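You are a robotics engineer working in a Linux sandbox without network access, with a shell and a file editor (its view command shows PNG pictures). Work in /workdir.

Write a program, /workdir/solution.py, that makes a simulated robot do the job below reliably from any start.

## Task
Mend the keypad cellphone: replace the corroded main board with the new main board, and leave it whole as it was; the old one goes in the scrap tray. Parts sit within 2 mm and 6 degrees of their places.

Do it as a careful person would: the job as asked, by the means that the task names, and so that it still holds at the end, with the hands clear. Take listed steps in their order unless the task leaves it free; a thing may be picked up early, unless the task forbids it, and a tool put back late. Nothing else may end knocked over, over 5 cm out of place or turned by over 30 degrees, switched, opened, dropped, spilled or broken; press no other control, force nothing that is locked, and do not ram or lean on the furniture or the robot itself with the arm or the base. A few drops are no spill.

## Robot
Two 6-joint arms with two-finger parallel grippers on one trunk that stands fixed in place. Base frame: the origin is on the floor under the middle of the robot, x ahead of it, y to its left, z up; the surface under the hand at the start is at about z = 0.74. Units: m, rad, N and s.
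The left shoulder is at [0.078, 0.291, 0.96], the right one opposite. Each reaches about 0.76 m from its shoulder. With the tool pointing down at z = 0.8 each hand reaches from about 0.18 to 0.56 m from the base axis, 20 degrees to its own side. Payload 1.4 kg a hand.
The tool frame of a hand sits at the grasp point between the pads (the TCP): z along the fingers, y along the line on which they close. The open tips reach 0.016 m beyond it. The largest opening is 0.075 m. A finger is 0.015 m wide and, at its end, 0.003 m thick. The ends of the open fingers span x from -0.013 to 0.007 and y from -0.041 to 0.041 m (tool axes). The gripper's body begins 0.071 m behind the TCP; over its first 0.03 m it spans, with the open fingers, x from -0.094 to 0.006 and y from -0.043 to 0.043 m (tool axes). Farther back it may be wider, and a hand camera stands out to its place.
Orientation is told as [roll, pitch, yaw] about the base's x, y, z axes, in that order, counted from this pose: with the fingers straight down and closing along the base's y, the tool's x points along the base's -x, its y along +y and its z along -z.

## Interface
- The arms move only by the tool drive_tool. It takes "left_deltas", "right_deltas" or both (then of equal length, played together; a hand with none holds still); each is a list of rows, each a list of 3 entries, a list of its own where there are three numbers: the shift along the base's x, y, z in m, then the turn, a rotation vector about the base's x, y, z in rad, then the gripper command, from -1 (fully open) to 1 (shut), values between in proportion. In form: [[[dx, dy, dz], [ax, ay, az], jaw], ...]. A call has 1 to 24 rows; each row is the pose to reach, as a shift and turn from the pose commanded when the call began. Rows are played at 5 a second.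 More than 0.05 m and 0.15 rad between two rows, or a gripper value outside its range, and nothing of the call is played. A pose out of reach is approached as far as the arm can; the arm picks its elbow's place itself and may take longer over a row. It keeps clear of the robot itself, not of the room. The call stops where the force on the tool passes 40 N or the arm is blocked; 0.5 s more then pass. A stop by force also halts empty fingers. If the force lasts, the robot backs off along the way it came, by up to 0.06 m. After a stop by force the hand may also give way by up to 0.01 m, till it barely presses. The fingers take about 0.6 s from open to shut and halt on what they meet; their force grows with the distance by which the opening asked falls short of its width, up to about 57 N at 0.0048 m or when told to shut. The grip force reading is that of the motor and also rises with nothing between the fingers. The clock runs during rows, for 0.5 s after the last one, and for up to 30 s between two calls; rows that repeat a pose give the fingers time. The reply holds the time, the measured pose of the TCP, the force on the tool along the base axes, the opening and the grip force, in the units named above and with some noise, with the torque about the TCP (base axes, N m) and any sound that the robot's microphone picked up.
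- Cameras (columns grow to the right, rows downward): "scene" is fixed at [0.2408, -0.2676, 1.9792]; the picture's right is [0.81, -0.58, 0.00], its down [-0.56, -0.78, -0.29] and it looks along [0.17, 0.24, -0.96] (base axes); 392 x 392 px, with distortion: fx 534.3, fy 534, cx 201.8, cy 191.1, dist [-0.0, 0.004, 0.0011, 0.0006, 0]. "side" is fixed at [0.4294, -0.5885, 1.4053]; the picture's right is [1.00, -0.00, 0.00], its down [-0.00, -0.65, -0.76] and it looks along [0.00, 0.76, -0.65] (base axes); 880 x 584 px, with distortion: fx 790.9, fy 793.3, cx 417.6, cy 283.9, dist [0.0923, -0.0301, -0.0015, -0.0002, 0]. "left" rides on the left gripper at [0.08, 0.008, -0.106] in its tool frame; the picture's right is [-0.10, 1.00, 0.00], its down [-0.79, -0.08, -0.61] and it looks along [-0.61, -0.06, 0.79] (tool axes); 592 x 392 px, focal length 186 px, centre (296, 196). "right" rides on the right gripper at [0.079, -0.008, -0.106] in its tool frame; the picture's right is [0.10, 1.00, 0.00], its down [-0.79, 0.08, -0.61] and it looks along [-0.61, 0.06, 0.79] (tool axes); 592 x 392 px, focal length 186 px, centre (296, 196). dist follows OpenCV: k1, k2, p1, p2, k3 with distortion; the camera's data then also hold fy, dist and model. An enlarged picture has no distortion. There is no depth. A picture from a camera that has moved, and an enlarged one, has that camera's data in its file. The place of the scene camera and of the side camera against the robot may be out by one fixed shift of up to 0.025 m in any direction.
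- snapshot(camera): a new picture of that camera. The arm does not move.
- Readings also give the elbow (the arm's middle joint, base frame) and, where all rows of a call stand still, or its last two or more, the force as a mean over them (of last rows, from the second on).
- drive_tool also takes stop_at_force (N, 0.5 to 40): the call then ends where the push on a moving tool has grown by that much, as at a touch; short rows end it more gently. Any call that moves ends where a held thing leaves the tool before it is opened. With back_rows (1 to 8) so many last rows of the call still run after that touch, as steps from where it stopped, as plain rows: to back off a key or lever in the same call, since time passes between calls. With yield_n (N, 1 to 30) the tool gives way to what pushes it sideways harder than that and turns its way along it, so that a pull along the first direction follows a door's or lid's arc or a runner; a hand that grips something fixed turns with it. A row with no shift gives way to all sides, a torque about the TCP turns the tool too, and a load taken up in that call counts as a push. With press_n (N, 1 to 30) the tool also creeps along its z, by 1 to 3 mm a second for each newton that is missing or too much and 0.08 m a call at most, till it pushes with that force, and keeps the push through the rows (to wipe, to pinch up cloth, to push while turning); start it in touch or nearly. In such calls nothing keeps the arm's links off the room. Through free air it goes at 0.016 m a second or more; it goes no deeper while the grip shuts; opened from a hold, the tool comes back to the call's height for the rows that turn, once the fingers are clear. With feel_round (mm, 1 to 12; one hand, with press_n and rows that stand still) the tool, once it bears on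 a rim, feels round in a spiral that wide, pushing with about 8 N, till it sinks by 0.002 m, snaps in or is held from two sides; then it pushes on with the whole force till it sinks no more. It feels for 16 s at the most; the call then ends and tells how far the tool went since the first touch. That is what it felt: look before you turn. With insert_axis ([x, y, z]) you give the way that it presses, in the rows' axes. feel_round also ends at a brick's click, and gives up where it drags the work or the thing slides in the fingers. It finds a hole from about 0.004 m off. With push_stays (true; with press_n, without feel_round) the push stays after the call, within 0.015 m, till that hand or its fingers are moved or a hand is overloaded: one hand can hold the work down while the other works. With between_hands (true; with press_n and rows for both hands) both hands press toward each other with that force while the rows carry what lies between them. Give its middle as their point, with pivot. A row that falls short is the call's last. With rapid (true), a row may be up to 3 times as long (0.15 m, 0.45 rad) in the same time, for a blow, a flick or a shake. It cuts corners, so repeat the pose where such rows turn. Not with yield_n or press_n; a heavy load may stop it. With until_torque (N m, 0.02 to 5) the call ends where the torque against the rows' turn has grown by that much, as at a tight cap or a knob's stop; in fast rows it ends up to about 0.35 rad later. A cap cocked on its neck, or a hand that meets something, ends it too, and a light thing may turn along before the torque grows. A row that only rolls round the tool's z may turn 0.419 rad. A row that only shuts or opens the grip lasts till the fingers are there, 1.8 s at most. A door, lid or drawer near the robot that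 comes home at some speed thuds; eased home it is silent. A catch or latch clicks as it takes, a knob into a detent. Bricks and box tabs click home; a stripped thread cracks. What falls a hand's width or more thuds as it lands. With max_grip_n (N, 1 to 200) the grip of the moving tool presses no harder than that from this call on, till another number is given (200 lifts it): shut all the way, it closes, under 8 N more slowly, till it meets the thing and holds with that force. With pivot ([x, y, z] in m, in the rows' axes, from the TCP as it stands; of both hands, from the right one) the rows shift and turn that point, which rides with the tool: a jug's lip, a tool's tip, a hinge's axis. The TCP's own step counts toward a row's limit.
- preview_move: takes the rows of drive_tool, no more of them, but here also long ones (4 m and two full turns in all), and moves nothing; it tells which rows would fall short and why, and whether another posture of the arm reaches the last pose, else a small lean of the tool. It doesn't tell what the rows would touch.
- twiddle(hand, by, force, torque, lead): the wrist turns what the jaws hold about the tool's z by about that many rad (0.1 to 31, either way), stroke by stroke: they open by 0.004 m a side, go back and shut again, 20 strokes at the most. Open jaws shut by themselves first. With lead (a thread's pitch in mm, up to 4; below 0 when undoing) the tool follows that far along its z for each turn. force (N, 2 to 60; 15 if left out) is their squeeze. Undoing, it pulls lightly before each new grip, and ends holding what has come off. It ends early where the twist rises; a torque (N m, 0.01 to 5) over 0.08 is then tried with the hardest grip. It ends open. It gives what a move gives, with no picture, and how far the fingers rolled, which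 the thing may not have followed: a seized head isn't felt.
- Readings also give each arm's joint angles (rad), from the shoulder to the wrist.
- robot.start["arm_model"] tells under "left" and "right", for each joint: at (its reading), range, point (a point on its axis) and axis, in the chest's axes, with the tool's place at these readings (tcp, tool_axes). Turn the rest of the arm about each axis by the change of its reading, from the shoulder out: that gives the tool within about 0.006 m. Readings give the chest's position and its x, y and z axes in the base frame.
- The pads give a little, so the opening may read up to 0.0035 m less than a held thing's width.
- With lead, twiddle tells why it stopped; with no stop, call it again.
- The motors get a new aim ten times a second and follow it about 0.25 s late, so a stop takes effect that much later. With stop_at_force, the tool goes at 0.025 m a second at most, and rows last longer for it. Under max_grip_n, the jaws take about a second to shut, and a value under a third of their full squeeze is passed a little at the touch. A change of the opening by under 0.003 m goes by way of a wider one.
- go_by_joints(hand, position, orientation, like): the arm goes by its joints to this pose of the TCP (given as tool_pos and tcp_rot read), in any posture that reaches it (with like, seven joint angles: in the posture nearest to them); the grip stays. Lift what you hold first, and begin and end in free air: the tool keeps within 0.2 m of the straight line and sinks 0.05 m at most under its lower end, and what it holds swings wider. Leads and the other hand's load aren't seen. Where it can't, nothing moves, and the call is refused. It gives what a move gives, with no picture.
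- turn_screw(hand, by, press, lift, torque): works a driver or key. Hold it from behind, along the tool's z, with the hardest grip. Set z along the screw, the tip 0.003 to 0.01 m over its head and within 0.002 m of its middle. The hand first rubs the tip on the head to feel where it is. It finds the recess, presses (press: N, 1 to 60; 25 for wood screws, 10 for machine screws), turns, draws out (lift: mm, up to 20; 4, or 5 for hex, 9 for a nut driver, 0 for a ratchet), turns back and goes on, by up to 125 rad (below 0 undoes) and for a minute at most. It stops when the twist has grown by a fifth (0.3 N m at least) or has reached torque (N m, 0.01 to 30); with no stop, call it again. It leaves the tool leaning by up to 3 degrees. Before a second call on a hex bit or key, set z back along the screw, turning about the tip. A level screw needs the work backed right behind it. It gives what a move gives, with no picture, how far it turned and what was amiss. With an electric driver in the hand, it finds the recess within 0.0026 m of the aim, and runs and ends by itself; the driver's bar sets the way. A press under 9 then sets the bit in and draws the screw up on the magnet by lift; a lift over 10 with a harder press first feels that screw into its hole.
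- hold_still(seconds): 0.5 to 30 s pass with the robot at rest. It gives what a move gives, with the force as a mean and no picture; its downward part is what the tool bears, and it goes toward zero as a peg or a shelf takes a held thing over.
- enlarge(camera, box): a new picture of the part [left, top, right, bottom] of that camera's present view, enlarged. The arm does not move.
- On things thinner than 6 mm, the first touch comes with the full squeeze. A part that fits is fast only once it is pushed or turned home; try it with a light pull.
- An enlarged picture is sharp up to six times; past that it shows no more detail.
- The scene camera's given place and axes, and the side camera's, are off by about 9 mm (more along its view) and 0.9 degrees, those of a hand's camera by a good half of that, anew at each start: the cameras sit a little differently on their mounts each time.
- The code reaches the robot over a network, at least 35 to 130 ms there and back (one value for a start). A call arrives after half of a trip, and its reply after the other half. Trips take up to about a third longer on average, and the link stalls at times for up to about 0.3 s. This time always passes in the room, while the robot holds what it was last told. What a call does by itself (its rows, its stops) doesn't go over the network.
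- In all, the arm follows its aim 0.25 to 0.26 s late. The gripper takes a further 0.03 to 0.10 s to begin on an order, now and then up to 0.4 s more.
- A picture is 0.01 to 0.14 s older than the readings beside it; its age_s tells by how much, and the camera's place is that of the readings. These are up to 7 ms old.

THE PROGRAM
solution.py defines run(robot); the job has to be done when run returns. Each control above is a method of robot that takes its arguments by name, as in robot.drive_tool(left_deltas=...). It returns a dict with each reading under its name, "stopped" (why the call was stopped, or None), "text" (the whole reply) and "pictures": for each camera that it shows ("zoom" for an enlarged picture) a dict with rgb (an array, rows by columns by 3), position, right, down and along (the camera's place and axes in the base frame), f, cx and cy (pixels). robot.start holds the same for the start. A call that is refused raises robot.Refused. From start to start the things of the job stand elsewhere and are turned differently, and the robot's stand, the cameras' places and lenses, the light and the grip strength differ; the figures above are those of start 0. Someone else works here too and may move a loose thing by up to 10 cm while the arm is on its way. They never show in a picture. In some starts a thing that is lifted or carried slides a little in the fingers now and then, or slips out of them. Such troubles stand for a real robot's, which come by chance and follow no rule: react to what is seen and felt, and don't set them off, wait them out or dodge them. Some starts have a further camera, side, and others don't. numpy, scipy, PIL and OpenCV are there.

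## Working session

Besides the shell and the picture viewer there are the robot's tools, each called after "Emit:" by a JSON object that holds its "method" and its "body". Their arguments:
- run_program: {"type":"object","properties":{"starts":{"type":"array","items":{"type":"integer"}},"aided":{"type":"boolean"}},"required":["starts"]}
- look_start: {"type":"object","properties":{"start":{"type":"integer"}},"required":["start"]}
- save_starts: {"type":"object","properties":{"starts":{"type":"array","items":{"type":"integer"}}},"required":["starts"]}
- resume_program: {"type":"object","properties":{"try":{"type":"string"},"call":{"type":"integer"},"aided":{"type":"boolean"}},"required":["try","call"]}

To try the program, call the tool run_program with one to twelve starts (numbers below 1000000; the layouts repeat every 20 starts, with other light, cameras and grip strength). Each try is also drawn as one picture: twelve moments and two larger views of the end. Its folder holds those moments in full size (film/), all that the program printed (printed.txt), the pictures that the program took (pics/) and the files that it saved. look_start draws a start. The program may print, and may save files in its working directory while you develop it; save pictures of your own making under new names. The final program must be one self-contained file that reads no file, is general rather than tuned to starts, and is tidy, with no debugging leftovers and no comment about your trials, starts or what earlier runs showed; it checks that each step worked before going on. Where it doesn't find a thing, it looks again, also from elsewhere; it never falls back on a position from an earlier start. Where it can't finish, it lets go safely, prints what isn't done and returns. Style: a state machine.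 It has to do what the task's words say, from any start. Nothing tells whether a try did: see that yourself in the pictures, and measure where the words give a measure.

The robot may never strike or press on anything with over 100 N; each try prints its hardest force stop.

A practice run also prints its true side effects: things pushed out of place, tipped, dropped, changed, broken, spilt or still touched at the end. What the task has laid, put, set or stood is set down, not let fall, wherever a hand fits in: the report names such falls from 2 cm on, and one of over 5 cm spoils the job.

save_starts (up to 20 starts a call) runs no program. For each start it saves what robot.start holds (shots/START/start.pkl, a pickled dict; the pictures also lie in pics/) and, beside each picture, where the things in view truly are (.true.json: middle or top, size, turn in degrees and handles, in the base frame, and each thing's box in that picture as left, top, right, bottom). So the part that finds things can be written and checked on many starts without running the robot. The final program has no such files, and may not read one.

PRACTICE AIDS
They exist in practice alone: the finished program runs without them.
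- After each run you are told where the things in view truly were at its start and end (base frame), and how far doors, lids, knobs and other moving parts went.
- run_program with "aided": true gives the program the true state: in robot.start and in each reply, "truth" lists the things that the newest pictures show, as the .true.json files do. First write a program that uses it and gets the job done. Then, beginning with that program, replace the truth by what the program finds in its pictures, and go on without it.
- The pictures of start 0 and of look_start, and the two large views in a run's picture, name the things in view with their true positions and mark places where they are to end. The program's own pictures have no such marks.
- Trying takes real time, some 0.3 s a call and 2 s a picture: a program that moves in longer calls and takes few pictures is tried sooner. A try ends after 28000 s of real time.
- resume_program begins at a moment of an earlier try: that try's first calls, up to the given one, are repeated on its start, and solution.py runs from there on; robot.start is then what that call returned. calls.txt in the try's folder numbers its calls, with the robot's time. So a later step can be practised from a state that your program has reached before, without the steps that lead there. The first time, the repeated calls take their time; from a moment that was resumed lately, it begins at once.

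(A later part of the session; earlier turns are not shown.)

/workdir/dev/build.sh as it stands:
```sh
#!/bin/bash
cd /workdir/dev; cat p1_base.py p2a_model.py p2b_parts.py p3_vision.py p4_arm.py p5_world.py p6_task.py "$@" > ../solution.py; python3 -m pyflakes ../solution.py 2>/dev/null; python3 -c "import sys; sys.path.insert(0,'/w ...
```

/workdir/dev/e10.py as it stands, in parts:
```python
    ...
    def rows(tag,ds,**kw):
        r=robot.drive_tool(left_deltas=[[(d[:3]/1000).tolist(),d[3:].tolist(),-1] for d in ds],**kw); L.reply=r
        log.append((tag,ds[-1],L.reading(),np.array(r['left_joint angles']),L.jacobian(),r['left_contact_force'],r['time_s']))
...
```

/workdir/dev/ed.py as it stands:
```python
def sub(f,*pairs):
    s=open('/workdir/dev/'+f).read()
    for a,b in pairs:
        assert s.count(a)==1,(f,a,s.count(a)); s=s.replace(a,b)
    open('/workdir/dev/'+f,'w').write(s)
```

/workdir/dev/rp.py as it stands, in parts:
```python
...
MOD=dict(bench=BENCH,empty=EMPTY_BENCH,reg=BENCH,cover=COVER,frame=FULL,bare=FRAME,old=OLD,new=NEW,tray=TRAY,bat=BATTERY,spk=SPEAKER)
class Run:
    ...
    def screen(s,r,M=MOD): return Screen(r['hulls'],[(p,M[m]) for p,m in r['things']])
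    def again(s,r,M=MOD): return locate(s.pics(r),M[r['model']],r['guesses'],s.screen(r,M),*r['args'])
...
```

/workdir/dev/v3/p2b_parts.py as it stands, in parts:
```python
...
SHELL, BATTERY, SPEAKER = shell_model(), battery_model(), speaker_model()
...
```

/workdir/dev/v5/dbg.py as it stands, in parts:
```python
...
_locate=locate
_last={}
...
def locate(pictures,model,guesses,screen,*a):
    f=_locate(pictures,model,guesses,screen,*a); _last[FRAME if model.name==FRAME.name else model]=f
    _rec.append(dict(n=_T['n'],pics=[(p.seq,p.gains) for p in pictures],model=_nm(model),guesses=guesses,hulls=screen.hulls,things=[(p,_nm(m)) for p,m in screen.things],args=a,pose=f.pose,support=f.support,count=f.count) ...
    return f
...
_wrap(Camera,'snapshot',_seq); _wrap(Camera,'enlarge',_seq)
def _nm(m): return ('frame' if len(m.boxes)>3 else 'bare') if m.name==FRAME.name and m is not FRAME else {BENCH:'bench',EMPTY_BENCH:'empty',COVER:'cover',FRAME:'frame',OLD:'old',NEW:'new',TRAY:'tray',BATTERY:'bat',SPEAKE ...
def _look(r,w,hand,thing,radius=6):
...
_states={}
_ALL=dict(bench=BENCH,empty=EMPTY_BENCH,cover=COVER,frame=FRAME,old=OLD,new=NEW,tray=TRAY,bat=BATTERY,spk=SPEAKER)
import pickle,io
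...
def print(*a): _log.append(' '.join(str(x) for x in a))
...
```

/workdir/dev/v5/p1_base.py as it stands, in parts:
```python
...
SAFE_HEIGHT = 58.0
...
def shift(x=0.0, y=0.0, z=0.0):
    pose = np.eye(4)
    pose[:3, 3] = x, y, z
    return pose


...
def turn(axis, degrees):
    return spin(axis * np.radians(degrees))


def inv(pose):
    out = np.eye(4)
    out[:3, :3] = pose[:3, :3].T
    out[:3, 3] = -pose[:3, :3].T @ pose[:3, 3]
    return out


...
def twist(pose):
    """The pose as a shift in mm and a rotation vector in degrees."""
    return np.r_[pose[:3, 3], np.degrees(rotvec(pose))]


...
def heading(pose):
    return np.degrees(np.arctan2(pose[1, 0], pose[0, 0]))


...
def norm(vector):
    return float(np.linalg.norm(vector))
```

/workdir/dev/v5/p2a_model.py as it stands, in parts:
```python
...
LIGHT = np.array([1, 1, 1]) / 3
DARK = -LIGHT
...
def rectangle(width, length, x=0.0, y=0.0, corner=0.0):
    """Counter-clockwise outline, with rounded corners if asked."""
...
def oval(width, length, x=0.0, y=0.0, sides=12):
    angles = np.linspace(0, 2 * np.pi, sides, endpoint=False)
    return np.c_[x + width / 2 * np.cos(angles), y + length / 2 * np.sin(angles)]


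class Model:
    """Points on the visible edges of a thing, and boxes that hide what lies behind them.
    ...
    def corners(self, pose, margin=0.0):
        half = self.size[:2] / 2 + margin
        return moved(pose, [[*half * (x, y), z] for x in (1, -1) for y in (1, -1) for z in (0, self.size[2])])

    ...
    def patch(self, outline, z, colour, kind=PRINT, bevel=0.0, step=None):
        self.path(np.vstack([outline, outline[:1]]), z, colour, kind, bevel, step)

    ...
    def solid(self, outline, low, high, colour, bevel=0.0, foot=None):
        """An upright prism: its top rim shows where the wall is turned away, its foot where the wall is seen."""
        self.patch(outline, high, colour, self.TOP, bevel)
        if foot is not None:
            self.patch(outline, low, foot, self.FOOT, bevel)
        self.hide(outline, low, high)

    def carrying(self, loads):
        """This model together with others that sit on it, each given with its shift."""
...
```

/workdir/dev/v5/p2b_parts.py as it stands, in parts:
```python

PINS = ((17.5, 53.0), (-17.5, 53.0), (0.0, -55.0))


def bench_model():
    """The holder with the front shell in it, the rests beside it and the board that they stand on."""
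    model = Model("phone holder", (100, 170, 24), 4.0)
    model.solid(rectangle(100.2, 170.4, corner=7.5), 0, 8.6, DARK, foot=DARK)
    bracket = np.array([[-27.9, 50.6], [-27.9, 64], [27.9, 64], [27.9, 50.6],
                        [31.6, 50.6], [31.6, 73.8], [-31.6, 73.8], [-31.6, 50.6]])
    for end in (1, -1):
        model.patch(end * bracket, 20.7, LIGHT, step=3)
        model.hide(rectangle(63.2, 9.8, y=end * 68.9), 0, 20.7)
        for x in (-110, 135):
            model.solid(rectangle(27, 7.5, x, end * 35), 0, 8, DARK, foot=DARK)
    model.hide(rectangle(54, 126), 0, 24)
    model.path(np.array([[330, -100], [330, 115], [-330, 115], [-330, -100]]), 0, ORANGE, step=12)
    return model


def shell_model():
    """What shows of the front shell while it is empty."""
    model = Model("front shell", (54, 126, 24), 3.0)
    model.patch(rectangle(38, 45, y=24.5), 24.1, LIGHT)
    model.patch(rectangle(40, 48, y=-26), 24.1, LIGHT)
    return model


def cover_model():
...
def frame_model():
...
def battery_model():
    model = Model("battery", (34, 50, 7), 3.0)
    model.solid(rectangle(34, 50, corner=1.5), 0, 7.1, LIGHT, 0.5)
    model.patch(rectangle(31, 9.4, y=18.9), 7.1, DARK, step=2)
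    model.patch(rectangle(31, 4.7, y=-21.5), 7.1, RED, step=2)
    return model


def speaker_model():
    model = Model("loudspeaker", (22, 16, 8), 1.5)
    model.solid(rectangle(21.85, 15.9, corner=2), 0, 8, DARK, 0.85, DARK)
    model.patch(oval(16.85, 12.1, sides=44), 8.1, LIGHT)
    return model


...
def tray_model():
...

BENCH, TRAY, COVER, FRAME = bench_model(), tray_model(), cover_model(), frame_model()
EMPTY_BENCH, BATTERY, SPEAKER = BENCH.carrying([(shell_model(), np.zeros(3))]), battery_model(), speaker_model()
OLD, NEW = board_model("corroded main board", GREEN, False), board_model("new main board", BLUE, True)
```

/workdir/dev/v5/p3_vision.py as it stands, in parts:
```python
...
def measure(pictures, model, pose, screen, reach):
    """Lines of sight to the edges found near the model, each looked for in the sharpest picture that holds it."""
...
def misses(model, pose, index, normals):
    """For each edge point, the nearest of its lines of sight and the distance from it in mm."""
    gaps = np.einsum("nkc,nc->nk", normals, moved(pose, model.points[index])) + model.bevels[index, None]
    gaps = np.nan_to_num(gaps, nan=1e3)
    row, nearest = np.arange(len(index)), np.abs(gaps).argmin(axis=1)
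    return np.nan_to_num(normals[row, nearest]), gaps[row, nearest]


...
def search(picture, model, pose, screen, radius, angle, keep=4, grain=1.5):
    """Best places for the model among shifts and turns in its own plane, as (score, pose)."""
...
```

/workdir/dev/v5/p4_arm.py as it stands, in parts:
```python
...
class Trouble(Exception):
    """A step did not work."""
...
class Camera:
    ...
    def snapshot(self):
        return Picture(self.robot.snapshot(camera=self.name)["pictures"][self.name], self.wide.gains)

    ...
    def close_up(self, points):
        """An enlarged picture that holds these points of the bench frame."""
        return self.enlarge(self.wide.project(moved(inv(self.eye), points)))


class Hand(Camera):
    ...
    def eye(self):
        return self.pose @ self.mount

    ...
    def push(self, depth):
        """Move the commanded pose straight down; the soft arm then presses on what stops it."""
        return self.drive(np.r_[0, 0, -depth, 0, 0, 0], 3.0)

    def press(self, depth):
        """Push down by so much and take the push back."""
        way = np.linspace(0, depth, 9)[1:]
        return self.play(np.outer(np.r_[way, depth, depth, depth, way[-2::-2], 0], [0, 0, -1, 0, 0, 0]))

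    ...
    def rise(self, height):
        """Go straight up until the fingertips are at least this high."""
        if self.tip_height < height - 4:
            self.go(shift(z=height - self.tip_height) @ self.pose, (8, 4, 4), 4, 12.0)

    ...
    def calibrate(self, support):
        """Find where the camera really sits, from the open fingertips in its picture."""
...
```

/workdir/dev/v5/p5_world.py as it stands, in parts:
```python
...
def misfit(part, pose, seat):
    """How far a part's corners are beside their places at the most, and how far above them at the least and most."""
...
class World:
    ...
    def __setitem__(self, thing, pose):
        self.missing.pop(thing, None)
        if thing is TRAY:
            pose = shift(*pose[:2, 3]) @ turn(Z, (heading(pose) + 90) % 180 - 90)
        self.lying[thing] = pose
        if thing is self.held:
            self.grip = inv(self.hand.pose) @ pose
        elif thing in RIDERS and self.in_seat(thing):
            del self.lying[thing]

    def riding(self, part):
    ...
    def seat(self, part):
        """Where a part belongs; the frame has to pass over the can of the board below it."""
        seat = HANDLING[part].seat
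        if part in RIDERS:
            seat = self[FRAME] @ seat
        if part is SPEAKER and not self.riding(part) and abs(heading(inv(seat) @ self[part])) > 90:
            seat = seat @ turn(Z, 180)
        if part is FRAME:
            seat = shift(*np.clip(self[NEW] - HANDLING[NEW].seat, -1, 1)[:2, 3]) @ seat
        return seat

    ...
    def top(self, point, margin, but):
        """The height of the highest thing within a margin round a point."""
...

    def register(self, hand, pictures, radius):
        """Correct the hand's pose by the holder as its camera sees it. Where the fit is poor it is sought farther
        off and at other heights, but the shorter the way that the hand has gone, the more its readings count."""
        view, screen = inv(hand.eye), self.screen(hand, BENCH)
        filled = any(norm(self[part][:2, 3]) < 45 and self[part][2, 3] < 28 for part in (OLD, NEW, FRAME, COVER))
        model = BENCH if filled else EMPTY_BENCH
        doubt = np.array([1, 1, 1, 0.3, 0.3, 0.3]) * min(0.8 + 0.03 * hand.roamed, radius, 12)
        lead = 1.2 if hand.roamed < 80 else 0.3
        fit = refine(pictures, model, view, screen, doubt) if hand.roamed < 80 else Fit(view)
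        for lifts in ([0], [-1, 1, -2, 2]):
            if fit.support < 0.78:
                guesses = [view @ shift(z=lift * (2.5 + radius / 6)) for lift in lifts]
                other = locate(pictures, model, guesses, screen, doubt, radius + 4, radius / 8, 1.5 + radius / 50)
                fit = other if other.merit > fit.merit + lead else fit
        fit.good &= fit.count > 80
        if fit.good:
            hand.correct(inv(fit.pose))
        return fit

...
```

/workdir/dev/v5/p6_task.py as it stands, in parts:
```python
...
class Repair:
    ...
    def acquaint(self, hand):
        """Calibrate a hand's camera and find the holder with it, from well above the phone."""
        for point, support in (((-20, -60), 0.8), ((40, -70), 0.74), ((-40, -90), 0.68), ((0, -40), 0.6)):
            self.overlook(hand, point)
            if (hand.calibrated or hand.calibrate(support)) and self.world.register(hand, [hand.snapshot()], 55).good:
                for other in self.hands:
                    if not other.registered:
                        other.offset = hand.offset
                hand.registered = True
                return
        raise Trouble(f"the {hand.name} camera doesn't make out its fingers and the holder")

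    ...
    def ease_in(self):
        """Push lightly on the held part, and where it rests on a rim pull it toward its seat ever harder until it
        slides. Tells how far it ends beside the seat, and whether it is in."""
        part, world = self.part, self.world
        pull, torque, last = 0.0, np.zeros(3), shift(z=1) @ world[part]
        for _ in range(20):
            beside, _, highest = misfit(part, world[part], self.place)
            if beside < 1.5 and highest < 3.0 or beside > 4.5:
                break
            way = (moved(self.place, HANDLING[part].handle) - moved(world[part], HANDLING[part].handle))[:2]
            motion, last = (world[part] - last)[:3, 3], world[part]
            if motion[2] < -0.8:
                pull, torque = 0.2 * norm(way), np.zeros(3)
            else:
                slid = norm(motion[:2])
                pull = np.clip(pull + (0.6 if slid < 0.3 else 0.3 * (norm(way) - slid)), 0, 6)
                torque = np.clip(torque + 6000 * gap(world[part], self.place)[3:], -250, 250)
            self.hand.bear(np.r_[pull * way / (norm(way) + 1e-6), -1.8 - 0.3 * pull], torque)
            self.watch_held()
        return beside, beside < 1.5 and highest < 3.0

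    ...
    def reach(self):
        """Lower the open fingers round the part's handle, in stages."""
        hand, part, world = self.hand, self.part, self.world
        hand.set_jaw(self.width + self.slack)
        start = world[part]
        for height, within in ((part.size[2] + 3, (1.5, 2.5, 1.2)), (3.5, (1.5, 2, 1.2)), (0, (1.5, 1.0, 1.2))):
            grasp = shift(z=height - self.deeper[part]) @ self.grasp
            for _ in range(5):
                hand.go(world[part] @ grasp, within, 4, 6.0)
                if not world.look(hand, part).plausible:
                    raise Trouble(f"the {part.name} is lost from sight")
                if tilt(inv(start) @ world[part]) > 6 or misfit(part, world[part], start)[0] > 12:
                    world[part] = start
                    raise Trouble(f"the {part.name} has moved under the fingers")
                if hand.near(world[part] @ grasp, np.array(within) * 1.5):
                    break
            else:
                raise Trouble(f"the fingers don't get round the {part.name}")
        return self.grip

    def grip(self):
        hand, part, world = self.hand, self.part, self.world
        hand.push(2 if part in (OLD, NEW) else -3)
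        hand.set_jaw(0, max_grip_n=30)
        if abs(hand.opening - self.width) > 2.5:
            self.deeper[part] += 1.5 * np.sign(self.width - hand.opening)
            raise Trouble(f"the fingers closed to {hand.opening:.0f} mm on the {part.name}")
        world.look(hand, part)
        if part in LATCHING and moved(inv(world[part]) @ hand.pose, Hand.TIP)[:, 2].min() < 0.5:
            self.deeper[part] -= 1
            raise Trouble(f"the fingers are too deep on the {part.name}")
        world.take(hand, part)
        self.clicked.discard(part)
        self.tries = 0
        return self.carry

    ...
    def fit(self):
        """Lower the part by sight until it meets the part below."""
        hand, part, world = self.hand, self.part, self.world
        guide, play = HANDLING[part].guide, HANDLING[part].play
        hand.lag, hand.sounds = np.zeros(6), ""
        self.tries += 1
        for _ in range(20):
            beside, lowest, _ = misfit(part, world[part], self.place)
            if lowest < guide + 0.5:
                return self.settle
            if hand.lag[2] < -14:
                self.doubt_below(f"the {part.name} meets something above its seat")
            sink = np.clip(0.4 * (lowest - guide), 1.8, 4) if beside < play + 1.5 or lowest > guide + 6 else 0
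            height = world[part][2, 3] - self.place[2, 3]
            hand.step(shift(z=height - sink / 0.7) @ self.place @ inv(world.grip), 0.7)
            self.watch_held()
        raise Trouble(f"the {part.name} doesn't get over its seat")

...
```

```bash
cd /workdir/dev; cat > w1.py <<'E'
from rp import *
P=BENCH.points
grp=np.where(abs(P[:,0])>300,'matx',np.where(P[:,1]>105,'maty',np.where(abs(P[:,0])>80,np.where(P[:,0]<0,'restL','restR'),np.where(P[:,2]>15,np.where((abs(P[:,0])>31)|(abs(P[:,1])>73),'brOut','brIn'),np.where(BENCH.kinds>0,'top','foot')))))
G=['matx','maty','restL','restR','brOut','brIn','top','foot']
tot={g:[0,0] for g in G}
for d in sorted(glob.glob('/workdir/runs/02[67]*')):
    R=Run(d.split('/')[-1])
    for r in R.rec:
        if r['model']=='reg' and r['args'][1]==55:
            pics=R.pics(r); sc=R.screen(r)
            i,nr,noise,L=measure(pics,BENCH,r['pose'],sc,0.8)
            ok=np.abs(misses(BENCH,r['pose'],i,nr)[1])<1.5*noise
            print(d[-2:],r['n'],f"{r['support']:.2f}",' '.join(f"{g}:{ok[grp[i]==g].sum()}/{(grp[i]==g).sum()}" for g in G))
            for g in G: tot[g][0]+=ok[grp[i]==g].sum(); tot[g][1]+=(grp[i]==g).sum()
print({g:(round(a/max(b,1),2),b) for g,(a,b) in tot.items()})
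E
python3 w1.py
```

```text
40 14 0.82 matx:32/32 maty:19/25 restL:17/18 restR:0/13 brOut:28/51 brIn:9/11 top:86/92 foot:23/23
40 93 0.79 matx:28/28 maty:28/28 restL:0/5 restR:0/30 brOut:47/74 brIn:33/39 top:89/91 foot:23/23
42 72 0.78 matx:20/36 maty:1/1 restL:26/26 restR:4/18 brOut:13/13 brIn:4/7 top:11/11 foot:58/63
42 162 0.65 matx:14/18 maty:11/28 restL:0/26 restR:0/3 brOut:37/74 brIn:23/30 top:62/72 foot:58/62
44 17 0.74 matx:12/13 maty:18/18 restL:16/18 restR:1/9 brOut:15/43 brIn:8/13 top:58/59 foot:23/23
46 40 0.73 matx:15/17 maty:22/40 restL:36/36 restR:0/22 brOut:2/22 brIn:5/12 top:88/89 foot:23/23
51 14 0.85 matx:21/25 maty:16/20 restL:29/34 restR:1/27 brOut:48/51 brIn:25/29 top:92/93 foot:23/23
51 99 0.57 matx:12/23 maty:33/45 restL:2/20 restR:0/36 brOut:19/74 brIn:30/39 top:89/90 foot:23/23
51 101 0.64 matx:21/30 maty:13/33 restL:7/20 restR:1/24 brOut:33/74 brIn:23/33 top:67/70 foot:55/55
53 14 0.78 matx:16/29 maty:24/27 restL:36/36 restR:3/36 brOut:39/50 brIn:25/34 top:81/94 foot:23/23
53 89 0.62 matx:14/17 maty:32/38 restL:0/10 restR:0/25 brOut:15/68 brIn:16/21 top:91/92 foot:23/23
55 14 0.77 matx:14/29 maty:20/23 restL:18/19 restR:0/22 brOut:34/52 brIn:5/12 top:89/94 foot:23/23
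55 88 0.90 matx:16/17 maty:34/34 restL:0/0 restR:0/3 brOut:49/74 brIn:32/34 top:87/90 foot:23/23
58 14 0.82 matx:18/26 maty:24/25 restL:31/32 restR:3/36 brOut:44/51 brIn:25/34 top:97/102 foot:21/21
58 89 0.75 matx:15/23 maty:18/19 restL:6/11 restR:2/26 brOut:42/68 brIn:26/30 top:89/92 foot:23/23
41 14 0.56 matx:6/24 maty:9/19 restL:13/18 restR:7/18 brOut:15/52 brIn:8/20 top:43/51 foot:23/23
41 16 0.57 matx:2/19 maty:0/20 restL:14/18 restR:6/21 brOut:28/39 brIn:8/16 top:7/22 foot:34/35
41 18 0.57 matx:2/30 maty:7/17 restL:0/1 restR:10/17 brOut:23/49 brIn:5/20 top:46/48 foot:23/23
41 20 0.60 matx:9/24 maty:17/20 restL:15/19 restR:6/18 brOut:15/52 brIn:11/21 top:21/26 foot:23/23
41 92 0.62 matx:20/31 maty:26/26 restL:4/9 restR:4/36 brOut:19/74 brIn:31/39 top:63/67 foot:23/23
43 14 0.74 matx:18/33 maty:20/22 restL:17/18 restR:4/22 brOut:31/60 brIn:5/12 top:71/73 foot:23/23
43 94 0.69 matx:18/28 maty:22/22 restL:0/0 restR:0/8 brOut:18/70 brIn:30/34 top:74/77 foot:23/23
45 14 0.85 matx:12/31 maty:15/17 restL:16/18 restR:0/2 brOut:42/48 brIn:25/25 top:56/71 foot:44/62
45 80 0.48 matx:0/26 maty:6/27 restL:10/18 restR:9/34 brOut:13/74 brIn:33/39 top:58/74 foot:23/23
45 82 0.55 matx:10/22 maty:14/22 restL:1/19 restR:7/17 brOut:12/64 brIn:29/35 top:23/23 foot:50/63
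45 84 0.45 matx:2/23 maty:7/18 restL:2/3 restR:10/21 brOut:20/74 brIn:32/39 top:36/58 foot:12/23
45 86 0.60 matx:13/23 maty:27/27 restL:6/20 restR:5/33 brOut:15/74 brIn:35/39 top:67/74 foot:23/23
45 89 0.52 matx:13/31 maty:28/28 restL:4/18 restR:4/29 brOut:18/74 brIn:26/39 top:61/76 foot:23/23
45 91 0.56 matx:14/22 maty:22/22 restL:1/18 restR:1/13 brOut:8/64 brIn:29/32 top:21/23 foot:50/63
45 93 0.47 matx:3/23 maty:8/21 restL:2/4 restR:10/26 brOut:29/74 brIn:25/39 top:37/55 foot:12/23
45 95 0.31 matx:0/26 maty:5/29 restL:1/22 restR:5/33 brOut:11/74 brIn:27/40 top:48/76 foot:0/23
47 14 0.70 matx:17/20 maty:13/17 restL:8/8 restR:0/9 brOut:15/54 brIn:5/12 top:79/80 foot:6/6
47 89 0.77 matx:17/20 maty:19/19 restL:6/9 restR:0/17 brOut:44/74 brIn:33/39 top:62/66 foot:23/23
48 14 0.78 matx:18/27 maty:11/16 restL:19/19 restR:4/36 brOut:36/47 brIn:26/33 top:67/72 foot:23/23
48 88 0.75 matx:20/33 maty:3/3 restL:15/15 restR:5/18 brOut:43/67 brIn:37/39 top:48/58 foot:23/23
49 14 0.88 matx:17/31 maty:5/7 restL:18/18 restR:0/8 brOut:41/45 brIn:17/19 top:73/73 foot:23/23
49 88 0.75 matx:17/28 maty:18/21 restL:7/9 restR:0/5 brOut:38/74 brIn:33/39 top:69/72 foot:23/23
50 14 0.82 matx:14/14 maty:12/12 restL:13/18 restR:2/18 brOut:39/54 brIn:27/30 top:59/71 foot:23/23
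50 87 0.75 matx:17/32 maty:16/21 restL:0/10 restR:1/12 brOut:43/69 brIn:20/22 top:91/92 foot:23/23
52 14 0.79 matx:22/33 maty:12/14 restL:31/32 restR:1/36 brOut:36/45 brIn:27/29 top:29/29 foot:33/34
52 92 0.81 matx:19/19 maty:26/26 restL:0/2 restR:0/8 brOut:39/73 brIn:28/35 top:73/73 foot:23/23
54 14 0.81 matx:21/26 maty:15/21 restL:23/24 restR:1/16 brOut:31/45 brIn:19/26 top:55/62 foot:57/63
54 99 0.75 matx:14/20 maty:20/27 restL:0/0 restR:0/12 brOut:40/74 brIn:32/39 top:68/70 foot:23/23
56 14 0.66 matx:20/37 maty:10/16 restL:15/17 restR:1/18 brOut:24/61 brIn:7/14 top:58/65 foot:23/23
56 94 0.63 matx:16/16 maty:30/34 restL:8/25 restR:0/29 brOut:19/74 brIn:31/39 top:81/81 foot:23/23
57 14 0.68 matx:18/33 maty:12/14 restL:13/18 restR:0/28 brOut:36/49 brIn:27/34 top:42/67 foot:23/23
57 83 0.80 matx:18/18 maty:17/17 restL:0/0 restR:0/6 brOut:42/74 brIn:29/33 top:60/68 foot:23/23
59 14 0.70 matx:17/20 maty:13/17 restL:12/17 restR:0/9 brOut:18/59 brIn:4/11 top:70/70 foot:23/23
59 84 0.70 matx:18/31 maty:21/21 restL:5/11 restR:0/21 brOut:37/69 brIn:20/26 top:77/77 foot:23/23
{'matx': (np.float64(0.59), np.int64(1237)), 'maty': (np.float64(0.76), np.int64(1084)), 'restL': (np.float64(0.67), np.int64(786)), 'restR': (np.float64(0.12), np.int64(984)), 'brOut': (np.float64(0.47), np.int64(2962)), 'brIn': (np.float64(0.77), np.int64(1386)), 'top': (np.float64(0.91), np.int64(3371)), 'foot': (np.float64(0.92), np.int64(1401))}
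```

```bash
cd /workdir/dev; cat > w2.py <<'E'
from rp import *
import copy
R=Run('027*48')
S2=copy.copy(SPEAKER); S2.rows=SPEAKER.rows[SPEAKER.kinds>=0]
M2=dict(MOD,spk=S2)
regs={r['n']:r for r in R.rec if r['model']=='reg'}
for r in R.rec:
    if r['model']=='spk' and r['n'] in regs:
        f=R.again(r,M2); b=inv(regs[r['n']]['pose'])
        print(r['n'],f"{r['support']:.2f}/{r['count']}",twist(b@r['pose']).round(1),f"{f.support:.2f}/{f.count}",twist(b@f.pose).round(1))
E
python3 w2.py; grep -l "spk" ../runs/02*/log.txt | xargs grep -c "look spk"
```

```text
77 0.47/37 [-71.9  54.7   2.4  -2.9 -13.1  -1.8] 0.40/25 [-71.5  54.8   2.4  -3.  -14.3  -3.3]
298 1.00/96 [ -71.    24.2   -0.9   -0.7   -0.5 -179.9] 1.00/70 [ -71.    24.2   -1.    -0.7   -0.5 -179.9]
306 0.95/91 [-71.9  23.3  -0.9   0.5  -0.3 179.8] 1.00/78 [-71.8  23.8  -0.2   0.4  -1.6 179.8]
311 1.00/105 [ -71.    22.8   -1.9   -0.2   -0.5 -179.9] 0.99/78 [ -70.9   22.8   -1.9    0.7   -0.5 -179.2]
314 0.97/102 [ -70.7   22.8   -2.1   -0.1   -0.5 -179.9] 0.98/77 [ -70.6   22.9   -2.     0.9   -0.4 -179.1]
318 0.98/103 [ -70.6   23.    -1.9    0.3   -0.2 -179.6] 0.99/78 [ -70.6   23.    -1.8    1.1   -0.2 -178.9]
324 0.91/95 [ -70.3   23.3   -1.3    1.8    0.2 -179. ] 0.98/77 [ -70.4   23.6   -0.9    0.6    0.9 -179.4]
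328 0.92/97 [ -70.3   23.2   -1.5    1.2    0.1 -179.2] 0.99/78 [ -70.4   23.6   -1.     0.5    0.9 -179.5]
332 1.00/74 [ -66.8   22.8   -1.7    0.4   -0.7 -179.1] 1.00/56 [ -66.8   22.6   -1.8    1.    -0.9 -178.7]
335 1.00/74 [ -67.6   23.4   41.3   -0.1   -0.3 -178.9] 1.00/56 [ -67.6   22.7   40.4    0.3   -1.6 -178.5]
339 1.00/74 [  0.4  44.2  44.4  -2.1   0.4 179.5] 1.00/56 [  0.5  43.9  44.1  -2.4   0.8 179.8]
342 1.00/74 [ -0.5  45.7  41.7  -1.7  -0.  179.9] 1.00/56 [  -0.4   45.5   41.5    2.1   -0.2 -179.8]
345 1.00/74 [   0.7   46.8   38.4    2.4    0.5 -179.7] 1.00/56 [   0.7   46.8   38.4    2.7    0.6 -179.5]
348 1.00/74 [  -1.2   46.3   35.1    2.1    0.6 -179.8] 1.00/56 [  -1.2   46.3   35.2    2.6    0.8 -179.4]
351 0.89/66 [  -2.6   46.7   32.5    1.3    1.5 -179.8] 0.85/48 [  -2.5   47.    32.9    1.7    2.2 -179.6]
354 1.00/74 [  -1.5   45.5   32.5    1.5    0.5 -179.9] 1.00/56 [  -1.5   45.6   32.7    2.     0.8 -179.5]
357 0.88/65 [   0.3   45.9   31.6    1.8    0.9 -179.8] 0.84/48 [   0.3   46.2   32.     2.2    1.6 -179.7]
360 0.97/72 [ -2.1  44.4  28.   -1.2  -0.3 180. ] 0.96/54 [  -2.1   44.8   28.5    1.6    1.  -179.8]
363 0.97/72 [ -2.   44.4  28.   -1.2  -0.3 179.8] 0.96/54 [ -1.9  44.7  28.3  -1.6  -0.9 180. ]
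366 0.92/68 [  0.8  44.2  26.9  -2.2  -0.6 179.6] 0.95/53 [  0.8  44.6  27.4  -2.6  -1.4 179.6]
376 0.88/84 [  -0.1   46.    29.2    5.     4.3 -178.1] 0.93/73 [  -0.7   44.1   26.1    1.5    0.  -179.4]
378 0.89/85 [  -0.    46.1   29.4    5.7    4.6 -177.7] 0.95/75 [  -0.5   44.3   26.5    3.     0.9 -178.8]
383 0.96/92 [  -0.2   44.    26.     2.7    0.1 -179.3] 0.95/74 [  -0.2   44.1   26.2    3.     0.5 -178.9]
389 0.75/73 [   0.3   46.9   30.2    8.9    4.9 -176.3] 0.93/72 [  -0.4   44.7   26.5    3.6    0.8 -178.6]
393 0.84/81 [  -0.3   45.5   28.     3.     3.6 -178.7] 0.93/72 [   0.1   43.9   25.5    3.7    0.6 -178.6]
399 0.76/74 [   0.5   46.5   30.    11.1    4.7 -175.3] 0.89/63 [  -0.1   44.9   27.2    6.1    2.  -177.5]
404 0.93/97 [   0.1   45.1   27.6    2.6    2.6 -179.2] 0.98/77 [   0.3   44.5   26.8    3.2    1.3 -178.9]
410 0.82/86 [  -0.6   46.5   30.1    3.2    4.6 -179. ] 0.84/66 [  -0.1   44.5   26.6    6.9    1.4 -177.2]
416 0.94/90 [  -0.2   45.    27.2    1.9    2.5 -179.8] 0.96/75 [  -0.2   44.5   26.6    1.6    1.3 -179.8]
423 0.97/93 [ -0.2  45.7  26.4  -0.4   0.1 179.8] 0.96/75 [ -0.3  45.8  26.2   0.   -0.1 179.9]
426 0.96/80 [ 0.9 44.6 25.7 -0.4 -1.5 -0.5] 0.96/80 [ 0.9 44.6 25.7 -0.4 -1.5 -0.5]
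31
```

```bash
cd /workdir/dev; python3 - <<'E'
import glob,re,collections
D=collections.defaultdict(list)
for f in sorted(glob.glob('/workdir/runs/02[67]*/log.txt')):
    L=open(f).read().splitlines()
    for i,l in enumerate(L):
        if ' GRIP ' in l:
            g=lambda s:[float(x) for x in re.search(r'tool \[([^]]*)\]',s).group(1).split()]
            nx=[x for x in L[i+1:i+4] if ' look ' in x]
            if nx: D[tuple(l.split()[3:5])].append(f"{g(L[i-1])[2]:.1f}>{g(nx[0])[2]:.1f}")
for k,v in D.items(): print(k,' '.join(v))
E
```

```text
('cover', 'clear') 3.7>3.6 5.1>6.3 4.0>4.6 7.2>4.2 5.8>8.3 4.6>4.7 4.7>6.3 4.3>4.3 5.6>3.6 4.8>4.4 5.0>5.2 6.2>4.9 4.3>3.6 4.7>7.4 5.8>4.9 4.1>6.6 5.9>6.9 5.6>5.9 5.1>3.2 4.2>3.6
('frame', 'clear') 3.7>4.3 3.7>6.6 2.4>3.5 5.4>7.8 4.9>6.7 2.8>3.8 4.4>7.1 2.2>3.7 3.0>3.0 3.0>4.2 3.2>3.1 3.3>6.8 2.1>3.6 3.4>3.0 2.2>2.2 4.1>5.9 4.1>7.1 3.6>3.8 2.2>3.5 3.6>4.4
('old', 'scrap') 3.4>3.6 7.2>7.1 6.1>4.8 6.2>6.0 7.2>7.6 6.9>6.9 5.9>5.4 5.8>4.2 6.4>6.8 6.0>6.2 6.1>5.0 6.1>6.2 5.3>5.4 6.5>6.2 6.0>6.1 6.4>6.4 6.0>6.2 6.5>6.4 5.7>5.9 5.2>5.3
('new', 'fit') 5.1>4.7 6.3>7.0 4.0>1.7 6.0>6.2 4.9>4.9 6.2>6.6 5.6>5.6 3.2>3.5 5.2>5.1 5.5>5.3 2.3>1.7 5.2>4.7 4.5>4.8 5.1>5.0 4.9>4.8 6.3>6.0 5.1>4.8 5.3>4.5 5.0>5.0 3.9>4.0
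('frame', 'fit') 3.5>3.3 3.1>3.9 3.2>3.5 6.3>7.1 4.1>4.1 2.8>2.9 4.2>4.1 4.0>4.1 2.7>4.0 3.3>2.8 2.7>3.8 2.7>4.1 4.6>4.8 2.4>3.4 2.9>2.8 4.4>4.2 2.5>2.5 3.6>3.8 2.5>3.0 2.7>2.6
('cover', 'fit') 5.3>5.2 4.4>4.1 5.9>6.4 8.3>8.4 8.1>8.0 8.3>11.4 5.2>5.5 4.8>5.2 4.8>4.9 5.6>6.8 4.7>6.1 5.2>4.9 5.2>7.7 4.5>5.2 5.5>5.6 5.9>5.6 5.1>5.3 4.8>7.1 4.5>4.7 4.9>6.7 5.2>6.0 5.4>6.6
('spk', 'fit') 4.4>9.3
```

```bash
cd /workdir/dev; python3 - <<'E'
import glob,re,collections
rows=[]
for f in sorted(glob.glob('/workdir/runs/02[67]*/log.txt')):
    L=open(f).read().splitlines()
    for i,l in enumerate(L):
        if ' GRIP ' in l and l.split()[3] in('frame','cover','spk'):
            g=lambda s:[float(x) for x in re.search(r'tool \[([^]]*)\]',s).group(1).split()]
            lag=lambda s:float(re.search(r'lag (\S+)',s).group(1))
            nx=[x for x in L[i+1:i+4] if ' look ' in x]
            pv=[x for x in L[i-5:i] if ' look ' in x][-3:]
            if nx: rows.append((round(g(nx[0])[2]-g(pv[-1])[2],1),l.split()[3][:3],[(g(x)[2],int(lag(x))) for x in pv]))
for r in sorted(rows)[::2]: print(*r)
E
```

```text
-3.0 cov [(27.1, -5), (9.5, -3), (7.2, -3)]
-1.9 cov [(24.1, -3), (9.0, -3), (5.1, -4)]
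-0.9 cov [(22.0, -2), (10.0, -4), (5.8, -4)]
-0.6 cov [(23.5, -3), (8.9, -3), (4.2, -3)]
-0.4 cov [(22.6, -2), (10.6, -4), (4.8, -4)]
-0.3 cov [(22.0, 3), (10.4, 1), (5.9, 0)]
-0.3 cov [(24.1, -5), (7.8, -5), (4.4, -4)]
-0.2 fra [(19.6, 0), (8.4, 0), (4.4, 0)]
-0.1 cov [(22.4, -1), (10.2, -2), (3.7, -1)]
-0.1 fra [(16.9, 0), (7.5, -1), (2.9, 0)]
-0.1 fra [(17.5, 0), (6.6, -1), (4.2, -2)]
0.0 cov [(23.6, -2), (9.8, -3), (4.3, -3)]
0.0 fra [(16.3, -1), (7.5, -3), (3.0, -2)]
0.0 fra [(17.4, -2), (8.4, -4), (2.5, -3)]
0.1 cov [(23.4, -4), (8.1, -4), (4.8, -4)]
0.1 cov [(27.1, -1), (11.1, -4), (8.3, -5)]
0.1 fra [(17.8, -1), (7.2, -1), (2.8, -1)]
0.2 cov [(23.9, -3), (8.3, -2), (4.5, -2)]
0.2 fra [(8.8, -2), (6.9, -2), (4.6, -2)]
0.2 fra [(19.8, 9), (6.1, 10), (3.6, 9)]
0.3 cov [(23.2, -1), (7.3, -1), (5.6, -3)]
0.4 cov [(24.5, -1), (8.0, -1), (4.8, 0)]
0.5 fra [(18.2, -1), (7.4, -1), (2.5, 0)]
0.6 fra [(16.2, -1), (8.2, -3), (3.7, -4)]
0.8 cov [(23.2, 0), (8.5, 0), (5.2, 0)]
0.8 fra [(18.0, -1), (6.5, -1), (3.1, 0)]
1.0 cov [(8.3, -4), (3.4, 2), (5.9, 2)]
1.0 fra [(17.9, -2), (7.2, -2), (2.8, 0)]
1.1 fra [(17.5, 0), (6.4, 0), (2.4, 2)]
1.2 cov [(22.0, 0), (8.4, -1), (5.4, -1)]
1.2 fra [(17.1, 1), (7.0, -1), (3.0, 3)]
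1.3 fra [(17.8, -2), (7.3, -3), (2.2, -2)]
1.4 fra [(15.5, 3), (6.9, 0), (2.7, 1)]
1.5 fra [(17.6, -2), (6.1, 3), (2.1, 3)]
1.8 cov [(21.5, 0), (8.2, 0), (4.9, 0)]
1.8 fra [(9.1, -2), (2.9, 4), (4.1, 4)]
2.4 fra [(20.4, -4), (10.9, -5), (5.4, 0)]
2.5 cov [(23.0, -1), (9.3, -2), (4.1, 0)]
2.7 cov [(20.5, 0), (9.8, -1), (4.7, 0)]
2.9 fra [(9.4, 0), (-0.7, 4), (3.7, 4)]
3.1 cov [(11.7, -2), (4.8, 5), (8.3, 8)]
4.9 spk [(10.5, -5), (1.9, 2), (4.4, 4)]
```

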